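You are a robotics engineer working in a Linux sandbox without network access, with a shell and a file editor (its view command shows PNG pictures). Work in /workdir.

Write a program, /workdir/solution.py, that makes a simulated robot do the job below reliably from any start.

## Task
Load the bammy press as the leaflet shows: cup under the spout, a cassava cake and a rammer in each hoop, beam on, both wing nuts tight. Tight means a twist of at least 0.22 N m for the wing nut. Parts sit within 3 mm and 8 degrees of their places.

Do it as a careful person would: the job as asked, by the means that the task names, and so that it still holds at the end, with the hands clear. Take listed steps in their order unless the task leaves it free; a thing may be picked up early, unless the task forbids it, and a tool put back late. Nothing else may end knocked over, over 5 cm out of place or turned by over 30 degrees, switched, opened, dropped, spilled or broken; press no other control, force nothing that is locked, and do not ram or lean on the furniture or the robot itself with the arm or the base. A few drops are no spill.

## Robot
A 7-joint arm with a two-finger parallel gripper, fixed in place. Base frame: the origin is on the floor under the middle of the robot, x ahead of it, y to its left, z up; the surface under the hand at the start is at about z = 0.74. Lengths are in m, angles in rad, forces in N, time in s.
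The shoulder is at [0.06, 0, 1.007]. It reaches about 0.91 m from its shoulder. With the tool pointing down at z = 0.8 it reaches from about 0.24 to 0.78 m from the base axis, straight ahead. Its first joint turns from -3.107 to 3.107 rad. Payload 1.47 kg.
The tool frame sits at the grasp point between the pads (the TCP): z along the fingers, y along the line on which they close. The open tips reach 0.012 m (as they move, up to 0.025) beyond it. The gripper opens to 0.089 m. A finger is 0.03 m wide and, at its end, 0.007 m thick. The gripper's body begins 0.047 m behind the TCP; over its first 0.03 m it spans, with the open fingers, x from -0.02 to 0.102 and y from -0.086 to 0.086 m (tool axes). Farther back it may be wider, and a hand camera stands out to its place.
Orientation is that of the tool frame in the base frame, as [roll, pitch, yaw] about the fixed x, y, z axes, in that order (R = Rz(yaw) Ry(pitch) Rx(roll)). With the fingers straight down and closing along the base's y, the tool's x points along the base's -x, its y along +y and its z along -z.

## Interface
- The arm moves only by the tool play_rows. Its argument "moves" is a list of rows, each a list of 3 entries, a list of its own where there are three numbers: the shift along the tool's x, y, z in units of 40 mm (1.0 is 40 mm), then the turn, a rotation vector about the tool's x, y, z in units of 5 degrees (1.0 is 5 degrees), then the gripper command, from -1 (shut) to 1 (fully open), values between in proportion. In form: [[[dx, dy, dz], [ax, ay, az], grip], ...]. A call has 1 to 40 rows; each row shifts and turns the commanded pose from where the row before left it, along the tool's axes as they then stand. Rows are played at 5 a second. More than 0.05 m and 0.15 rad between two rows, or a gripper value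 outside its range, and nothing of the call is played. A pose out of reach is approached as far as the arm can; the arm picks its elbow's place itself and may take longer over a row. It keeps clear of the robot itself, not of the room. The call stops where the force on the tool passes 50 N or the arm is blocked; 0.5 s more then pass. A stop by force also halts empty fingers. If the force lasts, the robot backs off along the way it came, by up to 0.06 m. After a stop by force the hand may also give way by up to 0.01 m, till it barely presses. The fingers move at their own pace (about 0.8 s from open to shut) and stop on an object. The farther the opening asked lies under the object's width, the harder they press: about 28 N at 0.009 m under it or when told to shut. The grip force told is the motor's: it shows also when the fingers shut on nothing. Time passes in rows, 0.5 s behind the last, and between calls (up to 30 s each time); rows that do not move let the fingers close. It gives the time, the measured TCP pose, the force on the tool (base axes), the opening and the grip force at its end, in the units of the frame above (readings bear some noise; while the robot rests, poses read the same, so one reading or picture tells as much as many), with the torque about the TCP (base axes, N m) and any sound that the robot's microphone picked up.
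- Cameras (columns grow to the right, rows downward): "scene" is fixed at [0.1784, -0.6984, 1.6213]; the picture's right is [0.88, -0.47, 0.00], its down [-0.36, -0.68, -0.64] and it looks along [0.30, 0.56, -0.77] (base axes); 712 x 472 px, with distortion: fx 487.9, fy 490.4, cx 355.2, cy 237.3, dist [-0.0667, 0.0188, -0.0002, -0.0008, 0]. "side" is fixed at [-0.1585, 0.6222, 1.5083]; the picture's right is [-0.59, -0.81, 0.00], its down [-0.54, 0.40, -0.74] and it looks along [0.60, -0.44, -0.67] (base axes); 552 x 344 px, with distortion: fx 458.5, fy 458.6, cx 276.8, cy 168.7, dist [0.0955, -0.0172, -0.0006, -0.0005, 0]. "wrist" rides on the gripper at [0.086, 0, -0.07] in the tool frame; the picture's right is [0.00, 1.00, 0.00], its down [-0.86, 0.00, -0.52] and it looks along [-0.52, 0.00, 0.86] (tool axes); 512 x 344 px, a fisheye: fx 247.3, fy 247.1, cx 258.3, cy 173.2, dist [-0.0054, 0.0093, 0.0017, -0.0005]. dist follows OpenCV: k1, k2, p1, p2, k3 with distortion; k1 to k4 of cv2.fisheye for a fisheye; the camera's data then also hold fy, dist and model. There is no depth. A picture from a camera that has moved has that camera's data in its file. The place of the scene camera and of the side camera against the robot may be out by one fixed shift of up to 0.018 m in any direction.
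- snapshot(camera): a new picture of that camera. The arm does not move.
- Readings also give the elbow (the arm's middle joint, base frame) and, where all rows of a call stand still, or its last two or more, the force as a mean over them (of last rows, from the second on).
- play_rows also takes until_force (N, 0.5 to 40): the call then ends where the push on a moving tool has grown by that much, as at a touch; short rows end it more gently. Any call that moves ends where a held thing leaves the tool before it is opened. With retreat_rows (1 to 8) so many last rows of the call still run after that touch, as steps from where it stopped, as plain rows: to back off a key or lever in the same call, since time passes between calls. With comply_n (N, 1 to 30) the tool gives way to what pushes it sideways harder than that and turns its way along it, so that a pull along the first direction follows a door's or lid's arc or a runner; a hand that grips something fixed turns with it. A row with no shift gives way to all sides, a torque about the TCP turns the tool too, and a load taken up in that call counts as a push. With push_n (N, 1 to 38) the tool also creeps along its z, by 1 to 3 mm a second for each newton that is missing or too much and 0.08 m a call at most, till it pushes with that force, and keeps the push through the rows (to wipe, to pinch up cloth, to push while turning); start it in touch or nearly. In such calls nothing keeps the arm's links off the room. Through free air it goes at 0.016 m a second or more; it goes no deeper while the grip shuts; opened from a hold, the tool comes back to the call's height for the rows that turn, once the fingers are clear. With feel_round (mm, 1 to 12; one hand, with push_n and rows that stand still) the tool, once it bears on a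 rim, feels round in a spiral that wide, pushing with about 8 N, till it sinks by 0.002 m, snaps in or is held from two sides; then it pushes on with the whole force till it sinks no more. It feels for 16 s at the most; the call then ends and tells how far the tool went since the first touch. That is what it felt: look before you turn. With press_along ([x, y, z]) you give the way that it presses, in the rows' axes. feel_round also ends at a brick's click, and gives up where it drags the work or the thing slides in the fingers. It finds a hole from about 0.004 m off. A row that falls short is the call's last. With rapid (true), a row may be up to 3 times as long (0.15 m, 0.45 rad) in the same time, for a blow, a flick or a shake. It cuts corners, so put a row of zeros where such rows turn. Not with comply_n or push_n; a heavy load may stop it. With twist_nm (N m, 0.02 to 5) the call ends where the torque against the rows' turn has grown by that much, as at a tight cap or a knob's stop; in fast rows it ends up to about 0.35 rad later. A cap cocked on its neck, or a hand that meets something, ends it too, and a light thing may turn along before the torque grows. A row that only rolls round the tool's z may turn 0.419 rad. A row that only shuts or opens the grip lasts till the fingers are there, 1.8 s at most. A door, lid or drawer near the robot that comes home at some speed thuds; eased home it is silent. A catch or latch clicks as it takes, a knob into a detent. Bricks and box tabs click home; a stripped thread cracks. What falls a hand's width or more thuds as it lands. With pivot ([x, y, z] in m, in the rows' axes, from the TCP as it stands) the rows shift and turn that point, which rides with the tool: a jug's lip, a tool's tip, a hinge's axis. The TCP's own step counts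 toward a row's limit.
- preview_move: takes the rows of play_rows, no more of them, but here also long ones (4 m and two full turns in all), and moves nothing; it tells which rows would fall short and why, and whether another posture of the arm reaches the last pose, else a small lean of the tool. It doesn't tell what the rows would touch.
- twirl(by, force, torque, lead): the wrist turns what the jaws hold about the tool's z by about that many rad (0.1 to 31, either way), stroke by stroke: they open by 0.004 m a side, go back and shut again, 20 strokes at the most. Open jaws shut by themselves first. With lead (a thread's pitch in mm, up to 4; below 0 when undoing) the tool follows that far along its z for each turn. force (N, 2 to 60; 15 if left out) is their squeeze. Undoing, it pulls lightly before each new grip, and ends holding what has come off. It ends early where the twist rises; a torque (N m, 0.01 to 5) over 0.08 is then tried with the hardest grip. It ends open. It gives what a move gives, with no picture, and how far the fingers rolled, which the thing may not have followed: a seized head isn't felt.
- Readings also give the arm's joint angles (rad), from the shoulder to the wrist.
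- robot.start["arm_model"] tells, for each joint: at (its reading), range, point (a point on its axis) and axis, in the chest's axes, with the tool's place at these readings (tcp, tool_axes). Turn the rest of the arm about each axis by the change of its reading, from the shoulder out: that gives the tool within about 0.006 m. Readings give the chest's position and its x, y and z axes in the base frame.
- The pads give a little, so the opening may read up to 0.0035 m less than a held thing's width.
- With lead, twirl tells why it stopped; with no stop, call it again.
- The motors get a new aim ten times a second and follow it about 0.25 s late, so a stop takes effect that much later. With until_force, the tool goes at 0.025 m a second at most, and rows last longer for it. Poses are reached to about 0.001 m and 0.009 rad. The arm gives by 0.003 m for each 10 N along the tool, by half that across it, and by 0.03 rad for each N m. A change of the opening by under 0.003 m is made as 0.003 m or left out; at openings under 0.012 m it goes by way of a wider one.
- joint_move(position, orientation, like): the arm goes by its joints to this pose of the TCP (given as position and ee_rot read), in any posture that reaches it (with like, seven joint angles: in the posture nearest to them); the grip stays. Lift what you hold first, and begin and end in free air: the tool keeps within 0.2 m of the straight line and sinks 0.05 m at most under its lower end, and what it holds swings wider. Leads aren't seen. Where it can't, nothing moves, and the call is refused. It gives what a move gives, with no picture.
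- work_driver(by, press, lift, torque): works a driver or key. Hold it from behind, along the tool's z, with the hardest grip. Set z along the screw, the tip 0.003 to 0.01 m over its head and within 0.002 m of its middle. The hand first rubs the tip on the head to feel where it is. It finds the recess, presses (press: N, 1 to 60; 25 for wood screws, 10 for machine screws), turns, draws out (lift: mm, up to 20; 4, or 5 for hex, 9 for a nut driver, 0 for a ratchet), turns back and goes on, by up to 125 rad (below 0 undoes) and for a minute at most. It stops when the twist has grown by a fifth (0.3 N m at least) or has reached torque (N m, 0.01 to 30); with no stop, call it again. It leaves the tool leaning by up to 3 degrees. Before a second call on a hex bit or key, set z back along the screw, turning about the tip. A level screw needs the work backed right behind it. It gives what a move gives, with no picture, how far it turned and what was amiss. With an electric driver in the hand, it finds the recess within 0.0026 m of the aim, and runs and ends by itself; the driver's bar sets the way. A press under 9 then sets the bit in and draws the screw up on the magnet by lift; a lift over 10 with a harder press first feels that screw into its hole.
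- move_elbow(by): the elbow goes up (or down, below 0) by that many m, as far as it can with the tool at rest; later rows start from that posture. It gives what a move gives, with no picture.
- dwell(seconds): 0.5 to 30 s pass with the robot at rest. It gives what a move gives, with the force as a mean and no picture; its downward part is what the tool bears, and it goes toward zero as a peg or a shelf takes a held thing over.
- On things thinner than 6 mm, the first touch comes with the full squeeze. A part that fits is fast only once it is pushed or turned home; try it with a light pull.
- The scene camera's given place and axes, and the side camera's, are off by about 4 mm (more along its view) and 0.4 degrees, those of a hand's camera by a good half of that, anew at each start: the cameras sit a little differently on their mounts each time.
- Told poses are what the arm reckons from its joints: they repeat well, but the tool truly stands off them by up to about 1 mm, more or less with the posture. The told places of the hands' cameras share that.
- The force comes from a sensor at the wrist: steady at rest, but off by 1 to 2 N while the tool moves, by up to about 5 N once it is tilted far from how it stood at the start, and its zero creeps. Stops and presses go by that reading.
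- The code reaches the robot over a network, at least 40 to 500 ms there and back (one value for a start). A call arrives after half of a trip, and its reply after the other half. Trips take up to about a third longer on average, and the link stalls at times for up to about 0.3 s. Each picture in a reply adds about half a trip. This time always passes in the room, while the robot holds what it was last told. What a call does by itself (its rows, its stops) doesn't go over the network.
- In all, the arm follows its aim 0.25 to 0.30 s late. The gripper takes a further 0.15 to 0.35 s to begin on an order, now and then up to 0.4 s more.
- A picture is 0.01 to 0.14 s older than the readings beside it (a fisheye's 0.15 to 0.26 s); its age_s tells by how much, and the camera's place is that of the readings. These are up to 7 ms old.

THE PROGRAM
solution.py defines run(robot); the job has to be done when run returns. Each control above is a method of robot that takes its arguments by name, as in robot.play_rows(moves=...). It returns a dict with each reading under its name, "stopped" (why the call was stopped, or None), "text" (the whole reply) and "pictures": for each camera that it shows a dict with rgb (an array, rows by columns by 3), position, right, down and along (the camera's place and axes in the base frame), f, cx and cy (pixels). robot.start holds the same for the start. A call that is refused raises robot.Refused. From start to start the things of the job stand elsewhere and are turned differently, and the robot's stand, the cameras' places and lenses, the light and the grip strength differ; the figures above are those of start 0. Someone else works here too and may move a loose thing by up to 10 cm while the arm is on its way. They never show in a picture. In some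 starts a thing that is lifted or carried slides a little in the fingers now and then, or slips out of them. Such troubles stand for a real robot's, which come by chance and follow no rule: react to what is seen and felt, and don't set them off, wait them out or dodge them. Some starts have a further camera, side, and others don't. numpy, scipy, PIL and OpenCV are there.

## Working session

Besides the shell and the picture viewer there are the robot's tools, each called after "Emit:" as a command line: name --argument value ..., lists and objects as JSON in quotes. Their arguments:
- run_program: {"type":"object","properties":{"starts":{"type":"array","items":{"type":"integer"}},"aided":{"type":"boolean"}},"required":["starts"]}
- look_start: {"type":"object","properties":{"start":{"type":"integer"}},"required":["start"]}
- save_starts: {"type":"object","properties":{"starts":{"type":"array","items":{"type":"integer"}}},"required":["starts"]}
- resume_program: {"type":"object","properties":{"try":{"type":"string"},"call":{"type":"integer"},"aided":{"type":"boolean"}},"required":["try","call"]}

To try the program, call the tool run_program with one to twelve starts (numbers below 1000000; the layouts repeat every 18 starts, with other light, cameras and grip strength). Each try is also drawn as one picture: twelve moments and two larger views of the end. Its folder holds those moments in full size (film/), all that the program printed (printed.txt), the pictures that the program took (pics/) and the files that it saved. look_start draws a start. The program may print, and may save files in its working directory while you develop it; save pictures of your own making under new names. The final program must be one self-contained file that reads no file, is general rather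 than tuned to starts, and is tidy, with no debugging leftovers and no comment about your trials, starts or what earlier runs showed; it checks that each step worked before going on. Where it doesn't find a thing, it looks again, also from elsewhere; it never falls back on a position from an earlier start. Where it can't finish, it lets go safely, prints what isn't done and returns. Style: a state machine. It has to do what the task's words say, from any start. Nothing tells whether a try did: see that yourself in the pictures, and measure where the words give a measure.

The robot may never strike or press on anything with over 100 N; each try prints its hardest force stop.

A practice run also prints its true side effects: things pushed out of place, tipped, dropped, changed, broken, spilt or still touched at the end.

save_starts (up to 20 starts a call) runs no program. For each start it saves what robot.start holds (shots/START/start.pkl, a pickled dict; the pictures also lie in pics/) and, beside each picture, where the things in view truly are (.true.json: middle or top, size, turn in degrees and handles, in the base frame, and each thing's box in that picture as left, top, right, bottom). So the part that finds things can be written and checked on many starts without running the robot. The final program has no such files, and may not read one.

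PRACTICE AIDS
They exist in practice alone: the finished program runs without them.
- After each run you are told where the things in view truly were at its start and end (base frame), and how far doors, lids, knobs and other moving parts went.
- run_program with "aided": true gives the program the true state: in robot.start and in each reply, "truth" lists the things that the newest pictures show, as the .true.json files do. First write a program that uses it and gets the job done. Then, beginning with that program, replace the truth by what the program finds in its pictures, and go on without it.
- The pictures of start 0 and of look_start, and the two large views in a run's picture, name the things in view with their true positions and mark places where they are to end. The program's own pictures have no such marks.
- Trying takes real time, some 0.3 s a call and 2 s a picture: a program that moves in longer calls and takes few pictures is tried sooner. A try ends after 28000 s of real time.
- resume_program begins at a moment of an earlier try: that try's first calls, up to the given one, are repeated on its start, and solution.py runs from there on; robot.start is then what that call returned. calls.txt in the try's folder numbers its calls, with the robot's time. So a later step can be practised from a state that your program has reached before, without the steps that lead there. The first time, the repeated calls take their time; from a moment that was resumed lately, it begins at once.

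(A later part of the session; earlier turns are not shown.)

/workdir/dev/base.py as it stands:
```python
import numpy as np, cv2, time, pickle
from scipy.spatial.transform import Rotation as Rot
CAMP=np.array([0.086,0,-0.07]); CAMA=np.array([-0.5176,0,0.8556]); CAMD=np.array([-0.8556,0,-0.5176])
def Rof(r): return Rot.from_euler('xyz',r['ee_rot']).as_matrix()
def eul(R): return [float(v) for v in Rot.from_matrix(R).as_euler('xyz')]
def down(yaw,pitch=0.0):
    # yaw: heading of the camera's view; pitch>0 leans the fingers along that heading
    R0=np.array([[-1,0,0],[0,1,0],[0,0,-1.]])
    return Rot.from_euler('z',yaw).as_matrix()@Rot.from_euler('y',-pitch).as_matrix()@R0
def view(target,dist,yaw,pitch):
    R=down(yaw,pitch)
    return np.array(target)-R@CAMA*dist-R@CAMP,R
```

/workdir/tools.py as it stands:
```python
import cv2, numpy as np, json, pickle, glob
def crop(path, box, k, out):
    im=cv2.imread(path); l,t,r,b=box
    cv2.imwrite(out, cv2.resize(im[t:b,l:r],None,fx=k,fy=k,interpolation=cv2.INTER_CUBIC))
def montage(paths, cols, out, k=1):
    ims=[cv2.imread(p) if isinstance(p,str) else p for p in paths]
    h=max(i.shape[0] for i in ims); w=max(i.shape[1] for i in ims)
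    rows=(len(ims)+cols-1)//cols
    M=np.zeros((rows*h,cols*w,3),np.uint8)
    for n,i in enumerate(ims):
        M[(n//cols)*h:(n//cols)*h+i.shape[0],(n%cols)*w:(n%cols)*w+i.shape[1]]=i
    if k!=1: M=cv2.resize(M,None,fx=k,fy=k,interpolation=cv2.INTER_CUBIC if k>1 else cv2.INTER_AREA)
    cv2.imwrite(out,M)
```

View /workdir/v/a.png

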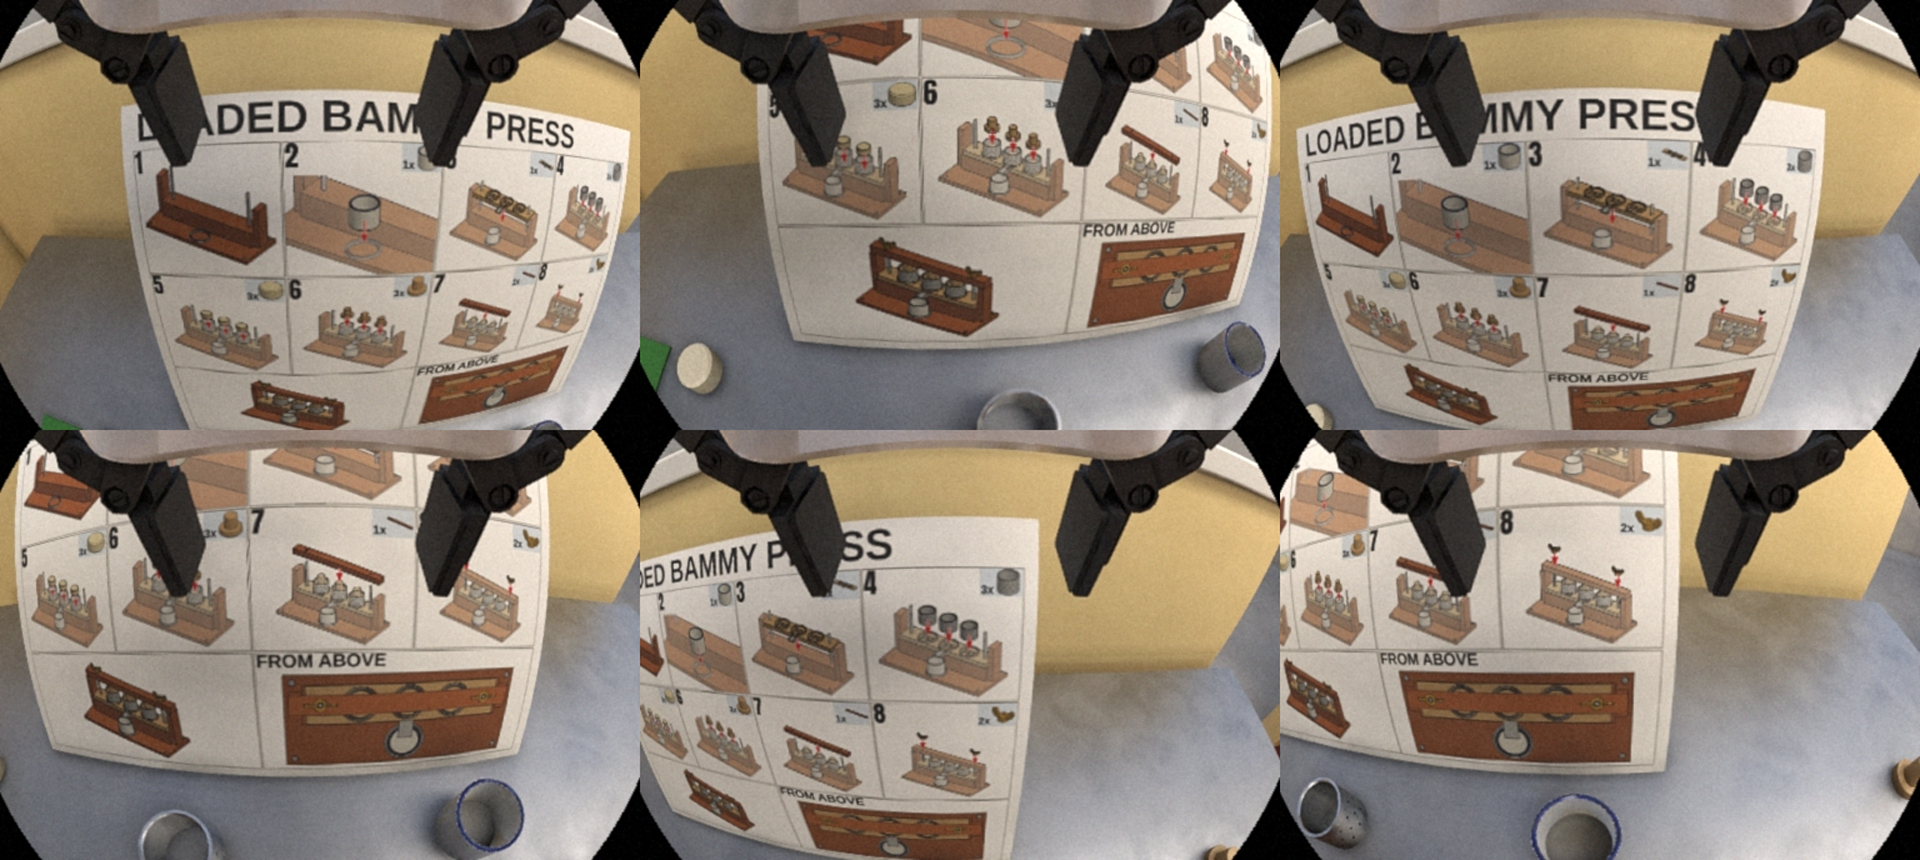

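View /workdir/v/b.png

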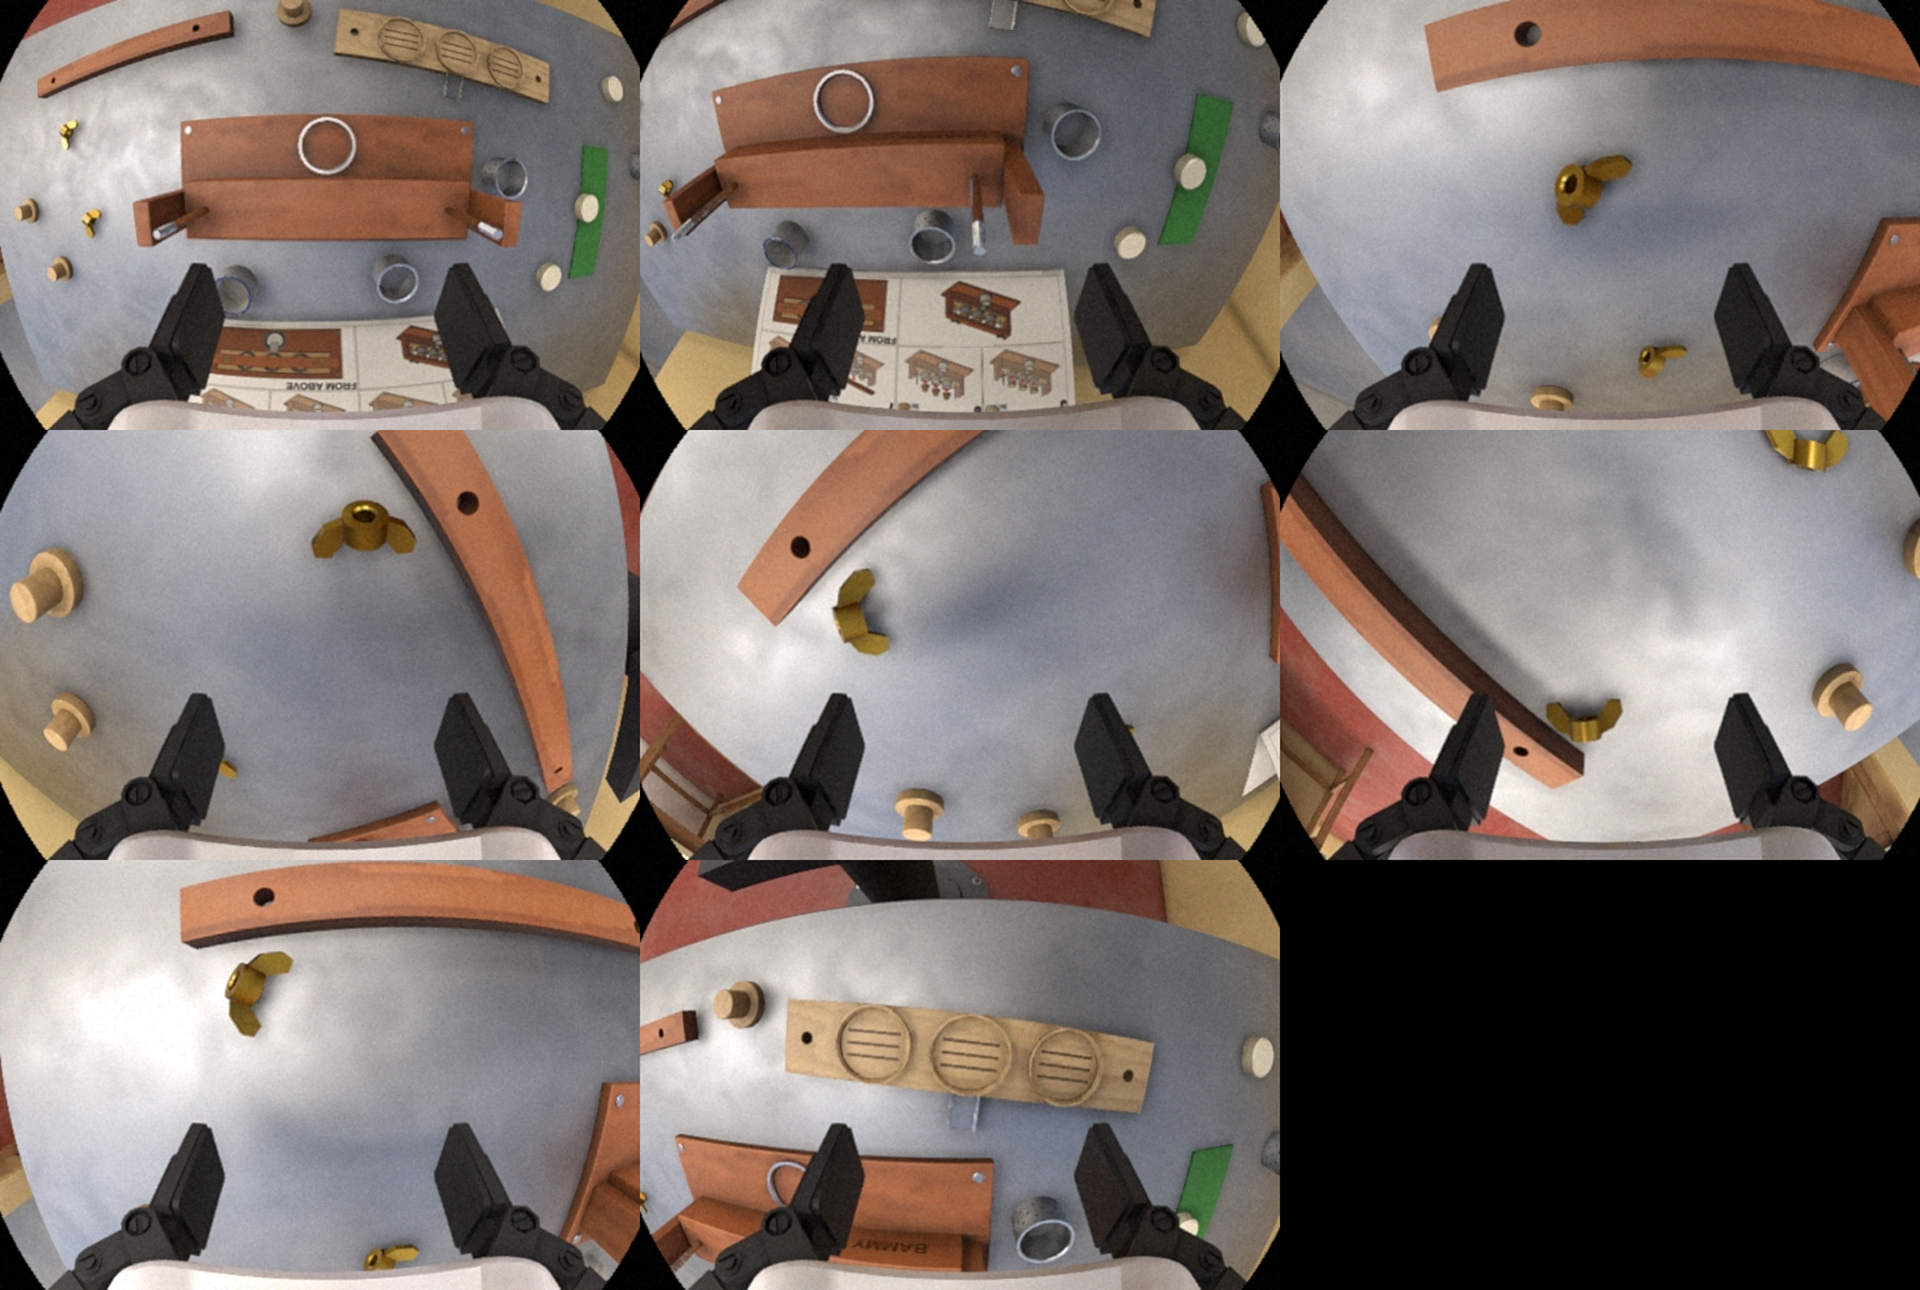

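```bash
cd /workdir; cat >> dev/base.py <<'E'
def rows_to(p0,R0,p1,R1,grip,step=0.04,turn=0.12):
    rv=Rot.from_matrix(R0.T@R1).as_rotvec()
    n=max(1,int(np.ceil(max(np.linalg.norm(p1-p0)/step,np.linalg.norm(rv)/turn))))
    rows=[];R=R0
    for i in range(n):
        rows.append([[float(v) for v in R.T@(p1-p0)/n/0.04],[float(v) for v in np.degrees(rv)/n/5],grip])
        R=R@Rot.from_rotvec(rv/n).as_matrix()
    return rows
E
cat dev/base.py > solution.py; cat >> solution.py <<'E'
def run(robot):
    st={'r':robot.start}; log=[]
    d=np.radians
    def err(p,R):
        r=st['r']; return np.round((np.array(r['position'])-p)*1000,1),np.round(Rot.from_matrix(Rof(r)@R.T).as_rotvec()*1000,1)
    def go(p,R,fix=0,grip=1):
        p=np.array(p,float)
        for k in range(fix+1):
            r=st['r']; rows=rows_to(np.array(r['position']),Rof(r),p,R,grip)
            while rows:
                st['r']=robot.play_rows(moves=rows[:40]); rows=rows[40:]
            print('go',k,*err(p,R),st['r']['stopped'],st['r']['joint angles'])
        if fix:
            st['r']=robot.dwell(seconds=0.5); print(' dwell',*err(p,R))
            st['r']=robot.play_rows(moves=[[[0,0,0],[0,0,0],grip]]); print(' zero',*err(p,R))
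            st['r']=robot.play_rows(moves=[[[0,0,0],[0,0,0],grip]]); print(' zero',*err(p,R))
    def snap(tag,cam='wrist'):
        st['r']=robot.dwell(seconds=0.5)
        r=robot.snapshot(camera=cam); log.append(dict(tag=tag,pic=r['pictures'][cam],r={k:v for k,v in st['r'].items() if k!='pictures'}))
    print(robot.preview_move(moves=[[[-20,0,0],[0,0,0],1]])['text'])
    print(robot.preview_move(moves=[[[-1,0,0],[0,0,0],1]]).keys())
    C=np.array([0.54,0.0,0.8])
    for yaw,pitch,dist in ((0,-25,0.3),(40,-10,0.3),(90,-10,0.33),(140,-10,0.3),(180,-20,0.33),(90,-25,0.4),(0,0,0.35),(-50,-10,0.3),(-90,-10,0.33),(-140,-10,0.3),(-60,-25,0.4)):
        go(*view(C,dist,d(yaw),d(pitch)),fix=2 if yaw in(0,40) else 0); snap('press')
    go([0.42,0,1.0],down(0))
    go(*view([0.54,0,0.82],0.3,0,d(25))); snap('press')
    go(*view([0.55,0.12,0.88],0.17,0,d(20))); snap('rod')
    go(*view([0.55,-0.12,0.88],0.17,0,d(20))); snap('rod')
    go([0.42,0,1.0],down(0))
    for g in (1,0.5,0,-0.5,-1):
        st['r']=robot.play_rows(moves=[[[0,0,0],[0,0,0],g]]); print(g,st['r']['width'],st['r']['finger_force']); snap('grip%g'%g)
    go([0.45,-0.3,0.95],down(d(60)),grip=1); snap('hand','scene')
    go([0.45,-0.3,0.95],down(d(150)),grip=1); snap('hand','scene')
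    go([0.45,-0.3,0.95],down(d(150)),grip=-0.5); snap('hand','scene')
    go([0.42,0,1.0],down(0))
    B=[0.375,0.154,0.75]
    for yaw,pitch,dist in ((0,-25,0.22),(0,0,0.2),(80,-20,0.24),(150,-10,0.26),(60,-10,0.3)):
        go(*view(B,dist,d(yaw),d(pitch))); snap('board')
    go([0.42,0,1.0],down(0))
    B=[0.342,-0.28,0.75]
    for yaw,pitch,dist in ((0,-25,0.22),(0,0,0.2),(-80,-20,0.26),(-150,-10,0.24)):
        go(*view(B,dist,d(yaw),d(pitch))); snap('beam')
    for tag,B in (('nut',[0.569,-0.335,0.749]),('rammer',[0.552,-0.496,0.758])):
        for yaw,pitch,dist in ((-123,-10,0.14),(-33,-25,0.14),(-33,15,0.13),(57,-25,0.14),(57,10,0.13)):
            go(*view(B,dist+(0.015 if tag=='rammer' else 0),d(yaw),d(pitch))); snap(tag)
    go([0.42,0,1.0],down(0))
    for tag,B in (('hoop',[0.471,0.543,0.758]),('cake',[0.355,0.454,0.75])):
        for yaw,pitch,dist in ((0,-20,0.16),(45,20,0.15),(120,0,0.15)):
            go(*view(B,dist,d(yaw),d(pitch))); snap(tag)
    go([0.42,0,1.05],down(0))
    for yaw,pitch,dist in ((0,-25,0.27),(-80,-10,0.28)):
        go(*view([0.65,-0.112,0.76],dist,d(yaw),d(pitch))); snap('cup')
    pickle.dump(log,open('log.pkl','wb'))
E
```

```text
(no output)
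```

Emit:
run_program --starts '[0]'

```text
start 0: the program ran to its end; ended at 201 s after 170 calls; force stops 0; side effects: none; picture: runs/004_start0/film.png
truly, at the start (base frame, m): enamel drip cup middle [0.65, -0.112, 0.76], turned -14.0 degrees; drain board middle [0.375, 0.154, 0.749], turned 83.0 degrees; press beam middle [0.342, -0.28, 0.75], turned -85.0 degrees; steel hoop middle [0.635, 0.082, 0.758], turned 93.0 degrees; cassava cake middle [0.355, 0.454, 0.75], turned 116.0 degrees; wooden rammer middle [0.314, -0.038, 0.758], turned -180.0 degrees; steel hoop middle [0.471, 0.543, 0.758], turned 100.0 degrees; cassava cake middle [0.651, 0.33, 0.75], turned 82.0 degrees; wooden rammer middle [0.648, -0.427, 0.758], turned 45.0 degrees; steel hoop middle [0.51, 0.219, 0.758], turned -159.0 degrees; cassava cake middle [0.546, 0.388, 0.754], turned 27.0 degrees; wooden rammer middle [0.552, -0.496, 0.758], turned 163.0 degrees; wing nut middle [0.438, -0.374, 0.749], turned 147.0 degrees; wing nut middle [0.569, -0.335, 0.749], turned 147.0 degrees
truly, at the end (base frame, m): enamel drip cup middle [0.65, -0.112, 0.76], turned -14.0 degrees; drain board middle [0.375, 0.154, 0.749], turned 83.0 degrees; press beam middle [0.342, -0.28, 0.75], turned -85.0 degrees; steel hoop middle [0.635, 0.082, 0.758], turned 93.0 degrees; cassava cake middle [0.355, 0.454, 0.75], turned 116.0 degrees; wooden rammer middle [0.314, -0.038, 0.758], turned -180.0 degrees; steel hoop middle [0.471, 0.543, 0.758], turned 100.0 degrees; cassava cake middle [0.651, 0.33, 0.75], turned 82.0 degrees; wooden rammer middle [0.648, -0.427, 0.758], turned 45.0 degrees; steel hoop middle [0.51, 0.219, 0.758], turned -159.0 degrees; cassava cake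 middle [0.546, 0.388, 0.754], turned 27.0 degrees; wooden rammer middle [0.552, -0.496, 0.758], turned 163.0 degrees; wing nut middle [0.438, -0.374, 0.749], turned 147.0 degrees; wing nut middle [0.569, -0.335, 0.749], turned 147.0 degrees; leaflet middle [0.796, 0.038, 0.873], turned -89.0 degrees
 2.285, -1.155, 2.351, -2.58]
go 0 [ 0.1 -0.8  0.4] [6.6 4.  1.6] None [-1.127, 1.731, 2.361, 2.171, -1.199, 2.3, -2.021]
go 0 [-1.  -0.6  1. ] [-3.3 -2.3 -4.1] None [-1.639, 1.766, 2.007, 1.911, -1.477, 2.464, -2.826]
go 0 [ 0.7 -0.1 -0.4] [5.6 0.  5.6] None [-2.187, 1.838, 1.929, 2.372, -1.501, 2.009, -2.993]
go 0 [-0.3  0.9 -0.3] [-1.9 -0.9 -0.5] None [-2.065, 1.567, 1.922, 1.99, -1.056, 1.948, -1.672]
go 0 [-0.3 -0.2 -0.2] [ 0.6  2.1 -1.3] None [-2.304, 1.484, 1.873, 2.342, -1.218, 1.569, -0.443]
go 0 [ 0.6 -0.3  0.3] [-1.5 -3.2 -2.5] None [-1.548, 1.534, 1.597, 1.499, -1.386, 1.508, -1.044]
go 0 [-11.4   1.3   2.1] [ -82.4  -18.2 -432.8] None [-0.782, 1.497, 1.471, 0.316, -1.293, 1.941, -2.557]
go 0 [-0.7  0.9  0.2] [-0.9  1.5 -4. ] None [-1.614, 1.407, 1.477, 1.778, -1.613, 1.255, -2.375]
go 0 [ -6.5 -17.7   3.5] [  90.9 -444.  -869.6] None [-1.412, 1.428, 1.518, 1.576, -1.573, 1.55, -3.058]
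go 0 [ 5.4  0.6 -1.1] [-233.7   96.8 -926.8] None [-1.412, 1.428, 1.517, 1.578, -1.571, 1.55, -3.056]
go 0 [-0.3  0.3 -1. ] [3.2 2.2 0.8] None [-1.21, 1.452, 1.471, 0.632, -1.244, 1.613, -1.569]
go 0 [-35.8   5.3   4.3] [ -266.2   -50.7 -1479.6] None [-1.073, 1.463, 1.452, 0.403, -1.234, 1.672, -1.735]
go 0 [-0.   1.   0.1] [-4.6  2.8  1.9] None [-1.59, 1.461, 1.513, 1.374, -1.548, 1.293, -2.777]
go 0 [-16.7 -20.8   0.3] [  129.6  -630.4 -1250. ] None [-1.497, 1.447, 1.511, 1.264, -1.531, 1.4, -3.056]
go 0 [ 0.   4.9 -0.3] [  -88.4   -16.1 -1316.6] None [-1.497, 1.447, 1.511, 1.265, -1.531, 1.398, -3.054]
go 0 [-2.5 -0.7  1.3] [5.6 0.  2.6] None [-1.634, 1.126, 2.152, 2.253, -0.86, 1.681, -2.346]
go 0 [ -6.6 -37.7  10.6] [ -3.4 -26.1   1.8] None [0.625, 1.379, 1.037, 0.36, -0.747, 1.766, -2.183]
go 0 [ 0.5 -1.1 -0.2] [ 1.8 -1.  -1.6] None [0.134, 1.014, 1.068, 1.625, -1.265, 0.866, -2.292]
go 0 [-1.6 -8.2  0.2] [ 192.5  -18.4 -659.8] None [0.126, 1.452, 1.534, 1.381, -1.513, 1.381, -3.065]
go 0 [-0.4  0.2 -0.4] [-3.4 -5.1 -0.4] None [-0.028, 1.452, 1.552, 1.515, -1.108, 1.592, -1.651]
go 0 [0.1 0.1 0. ] [0.3 0.4 5.4] None [-0.288, 1.335, 1.532, 2.189, -1.726, 1.253, -1.97]
go 0 [-1.  -4.3  0.2] [ 114.8   -8.9 -385.8] None [-0.162, 1.456, 1.6, 1.944, -1.508, 1.456, -3.063]
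go 0 [-0.6  0.   1.4] [-1.6 -5.   0.6] None [-1.389, 1.302, 2.271, 2.093, -0.946, 1.986, -2.203]
go 0 [-23.1  10.1   9.5] [  1.5 -42.3  -0. ] None [-0.384, 1.251, 1.478, 0.44, -1.314, 2.213, -3.056]
go 0 [-0.4  0.1 -0. ] [ 0.7 -1.5  1.4] None [-1.042, 1.292, 1.714, 1.391, -1.145, 1.714, -1.325]
```

```bash
cd /workdir; ls runs runs/004*; cut -c1-250 runs/004*/printed.txt | head -70
```

```text
runs:
002_start1
003_start0
004_start0

runs/004_start0:
calls.txt
film
film.png
log.pkl
pics
printed.txt
solution.py
would fall short: row 1 (row 1: the arm is stretched; short by 0.518 m and 0.0 rad; no clear posture reaches the last pose from here)
dict_keys(['stopped', 'text', 'every row is in reach', 'pictures'])
go 0 [-0.3  0.8  0.4] [ 3.3 -0.3  0.1] None [-0.209, 0.487, 0.295, 1.29, -0.103, 1.819, -3.061]
go 1 [ 0.4 -2.  -1. ] [-5.1  3.7  0.8] None [-0.208, 0.496, 0.293, 1.281, -0.11, 1.826, -3.061]
go 2 [-0.6  1.   0.7] [ 1.4 -1.3  0.9] None [-0.209, 0.487, 0.297, 1.29, -0.103, 1.819, -3.061]
 dwell [-0.4  1.   0.8] [ 3.3 -0.3  0.1]
 zero [-0.4  1.   0.8] [ 3.3 -0.3  0.1]
 zero [-0.4  1.   0.8] [ 3.3 -0.3  0.1]
go 0 [ 0.3 -0.8  0.4] [-2.  -6.2 -0.6] None [-1.154, 1.204, 1.953, 1.796, -1.105, 2.004, -3.06]
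go 1 [ 0.7  0.4 -0.9] [ 0.3  2.1 -0.8] None [-1.147, 1.203, 1.946, 1.789, -1.098, 2.005, -3.061]
go 2 [-1.   0.1  0.2] [ 0.3  2.1 -0.8] None [-1.152, 1.201, 1.95, 1.791, -1.096, 2.007, -3.061]
 dwell [-1.   0.1  0.1] [ 0.3  2.1 -0.8]
 zero [-1.   0.1  0.1] [ 0.3  2.1 -0.8]
 zero [-1.   0.1  0.1] [ 0.3  2.1 -0.8]
go 0 [-24.2  20.4 -23.9] [   3.5    4.7 -741.2] None [-0.805, 1.702, 2.381, 1.749, -1.546, 2.56, -3.065]
go 0 [-51.7  -3.5   3.9] [   -1.9     3.8 -1613.5] None [-0.805, 1.7, 2.379, 1.747, -1.548, 2.56, -3.065]
go 0 [-31.4 -26.5 -28.7] [  198.1    92.2 -2304.9] None [-0.805, 1.7, 2.379, 1.747, -1.548, 2.56, -3.065]
go 0 [-24.3 -31.9 -98.1] [ 249.6  -93.1 -737. ] None [-0.805, 1.7, 2.379, 1.747, -1.548, 2.56, -3.065]
go 0 [-0.5 -0.1 -0.4] [-1.6 -4.  -5.6] None [-0.962, 1.728, 2.459, 2.026, -1.269, 2.429, -2.009]
go 1 [0.3 0.2 0.6] [ 0.4 -2.  -3.6] None [-0.96, 1.724, 2.459, 2.021, -1.269, 2.429, -2.011]
go 2 [ 0.3  0.2 -0.2] [5.6 7.  7.6] None [-0.958, 1.728, 2.457, 2.016, -1.265, 2.429, -2.019]
 dwell [ 0.2  0.2 -0.2] [3.6 5.  5.6]
 zero [ 0.2  0.2 -0.2] [5.6 5.  5.6]
 zero [ 0.3  0.2 -0.2] [5.6 5.  5.6]
go 0 [0.  0.2 0.2] [-7.8  0.7 -1. ] None [-0.895, 1.689, 2.292, 1.775, -1.328, 2.267, -1.279]
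go 0 [ 0.  -0.   0.3] [-0.5 -0.6 -3.9] None [-0.892, 1.623, 2.29, 1.758, -1.344, 2.147, -0.606]
go 0 [-0.  -0.4  0. ] [-2.4 -2.6  1.2] None [-0.991, 1.651, 2.211, 1.869, -1.487, 2.033, 0.171]
go 0 [-0.7  0.2  0.2] [ 5.7 -2.5  1.2] None [-0.784, 1.492, 2.423, 1.258, -1.171, 2.342, -1.227]
go 0 [-0.2 -0.1  0.1] [ 0.4  5.  -3.6] None [-1.077, 1.772, 2.395, 2.166, -1.22, 2.36, -1.99]
go 0 [ 0.3 -0.1 -0.2] [-4.2 -0.7  3.7] None [-1.539, 1.922, 2.299, 2.726, -1.468, 1.981, -2.138]
go 0 [-0.   1.4  1.1] [-1.5 -4.9 -0.1] None [-1.059, 1.515, 2.019, 2.26, -1.574, 1.752, -1.96]
go 0 [-0.2 -0.5 -0.8] [ 1.5  3.1 -1.1] None [-1.58, 1.726, 2.073, 2.257, -1.585, 1.778, -2.527]
go 0 [ 0.4 -0.4  0.1] [ 1.6 -5.   1.6] None [-1.37, 1.468, 2.218, 2.211, -1.068, 2.0, -2.155]
1 0.0889 0.1
0.5 0.0668 0.1
0 0.0439 0.1
-0.5 0.0221 0.1
-1 0.0 22.3
go 0 [-13.8 137.   22.3] [   3.9    4.1 -479.6] None [-1.325, 1.911, 2.426, 2.079, -1.475, 2.471, -3.06]
go 0 [-14.2 137.2  23. ] [   -2.5     4.2 -2043.4] None [-1.243, 1.97, 2.503, 2.079, -1.527, 2.56, -3.058]
go 0 [-14.2 137.2  23. ] [   -2.5     4.2 -2043.4] None [-1.243, 1.969, 2.503, 2.079, -1.527, 2.56, -3.058]
go 0 [ 0.2 -0.1 -0.4] [-5.6  4.  -0.4] None [-1.229, 1.621, 2.29, 2.185, -1.147, 2.178, -2.068]
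go 0 [-0.   0.8  0.7] [ 3.3 -3.3  0.1] None [-0.853, 1.686, 1.876, 2.037, -1.091, 2.03, -1.799]
go 0 [-0.3 -0.8  0.3] [6.6 0.  1.6] None [-1.082, 1.744, 1.906, 2.548, -1.386, 1.894, -1.674]
go 0 [ 0.2 -0.4  0.1] [-4.8  1.2 -0.8] None [-0.668, 1.58, 1.96, 2.204, -1.262, 2.234, -2.929]
go 0 [-13.6  17.6 -15.3] [ -140.3   -63.5 -1014.8] None [-0.461, 1.991, 2.215, 2.234, -1.492, 2.641, -3.058]
go 0 [-0.4 -0.6 -0.4] [-2.7 -3.7  3.2] None [-0.777, 1.773, 2.234, 2.285, -1.155, 2.351, -2.58]
go 0 [ 0.1 -0.8  0.4] [6.6 4.  1.6] None [-1.127, 1.731, 2.361, 2.171, -1.199, 2.3, -2.021]
go 0 [-1.  -0.6  1. ] [-3.3 -2.3 -4.1] None [-1.639, 1.766, 2.007, 1.911, -1.477, 2.464, -2.826]
go 0 [ 0.7 -0.1 -0.4] [5.6 0.  5.6] None [-2.187, 1.838, 1.929, 2.372, -1.501, 2.009, -2.993]
go 0 [-0.3  0.9 -0.3] [-1.9 -0.9 -0.5] None [-2.065, 1.567, 1.922, 1.99, -1.056, 1.948, -1.672]
go 0 [-0.3 -0.2 -0.2] [ 0.6  2.1 -1.3] None [-2.304, 1.484, 1.873, 2.342, -1.218, 1.569, -0.443]
go 0 [ 0.6 -0.3  0.3] [-1.5 -3.2 -2.5] None [-1.548, 1.534, 1.597, 1.499, -1.386, 1.508, -1.044]
go 0 [-11.4   1.3   2.1] [ -82.4  -18.2 -432.8] None [-0.782, 1.497, 1.471, 0.316, -1.293, 1.941, -2.557]
go 0 [-0.7  0.9  0.2] [-0.9  1.5 -4. ] None [-1.614, 1.407, 1.477, 1.778, -1.613, 1.255, -2.375]
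go 0 [ -6.5 -17.7   3.5] [  90.9 -444.  -869.6] None [-1.412, 1.428, 1.518, 1.576, -1.573, 1.55, -3.058]
go 0 [ 5.4  0.6 -1.1] [-233.7   96.8 -926.8] None [-1.412, 1.428, 1.517, 1.578, -1.571, 1.55, -3.056]
go 0 [-0.3  0.3 -1. ] [3.2 2.2 0.8] None [-1.21, 1.452, 1.471, 0.632, -1.244, 1.613, -1.569]
go 0 [-35.8   5.3   4.3] [ -266.2   -50.7 -1479.6] None [-1.073, 1.463, 1.452, 0.403, -1.234, 1.672, -1.735]
go 0 [-0.   1.   0.1] [-4.6  2.8  1.9] None [-1.59, 1.461, 1.513, 1.374, -1.548, 1.293, -2.777]
go 0 [-16.7 -20.8   0.3] [  129.6  -630.4 -1250. ] None [-1.497, 1.447, 1.511, 1.264, -1.531, 1.4, -3.056]
go 0 [ 0.   4.9 -0.3] [  -88.4   -16.1 -1316.6] None [-1.497, 1.447, 1.511, 1.265, -1.531, 1.398, -3.054]
go 0 [-2.5 -0.7  1.3] [5.6 0.  2.6] None [-1.634, 1.126, 2.152, 2.253, -0.86, 1.681, -2.346]
go 0 [ -6.6 -37.7  10.6] [ -3.4 -26.1   1.8] None [0.625, 1.379, 1.037, 0.36, -0.747, 1.766, -2.183]
go 0 [ 0.5 -1.1 -0.2] [ 1.8 -1.  -1.6] None [0.134, 1.014, 1.068, 1.625, -1.265, 0.866, -2.292]
go 0 [-1.6 -8.2  0.2] [ 192.5  -18.4 -659.8] None [0.126, 1.452, 1.534, 1.381, -1.513, 1.381, -3.065]
go 0 [-0.4  0.2 -0.4] [-3.4 -5.1 -0.4] None [-0.028, 1.452, 1.552, 1.515, -1.108, 1.592, -1.651]
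go 0 [0.1 0.1 0. ] [0.3 0.4 5.4] None [-0.288, 1.335, 1.532, 2.189, -1.726, 1.253, -1.97]
go 0 [-1.  -4.3  0.2] [ 114.8   -8.9 -385.8] None [-0.162, 1.456, 1.6, 1.944, -1.508, 1.456, -3.063]
go 0 [-0.6  0.   1.4] [-1.6 -5.   0.6] None [-1.389, 1.302, 2.271, 2.093, -0.946, 1.986, -2.203]
```

```bash
cd /workdir; python3 -c "
from tools import *
L=pickle.load(open('runs/004_start0/log.pkl','rb'))
print([(i,l['tag']) for i,l in enumerate(L)])
g=lambda I:[L[i]['pic']['rgb'][:,:,::-1] for i in I]
montage(g([0,6,7,8,11,12]),3,'v/a.png',1.25)
montage(g([31,32,33,35,36,38,41,42,45]),3,'v/b.png',1.25)
"
```

```text
[(0, 'press'), (1, 'press'), (2, 'press'), (3, 'press'), (4, 'press'), (5, 'press'), (6, 'press'), (7, 'press'), (8, 'press'), (9, 'press'), (10, 'press'), (11, 'press'), (12, 'rod'), (13, 'rod'), (14, 'grip1'), (15, 'grip0.5'), (16, 'grip0'), (17, 'grip-0.5'), (18, 'grip-1'), (19, 'hand'), (20, 'hand'), (21, 'hand'), (22, 'board'), (23, 'board'), (24, 'board'), (25, 'board'), (26, 'board'), (27, 'beam'), (28, 'beam'), (29, 'beam'), (30, 'beam'), (31, 'nut'), (32, 'nut'), (33, 'nut'), (34, 'nut'), (35, 'nut'), (36, 'rammer'), (37, 'rammer'), (38, 'rammer'), (39, 'rammer'), (40, 'rammer'), (41, 'hoop'), (42, 'hoop'), (43, 'hoop'), (44, 'cake'), (45, 'cake'), (46, 'cake'), (47, 'cup'), (48, 'cup')]
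```

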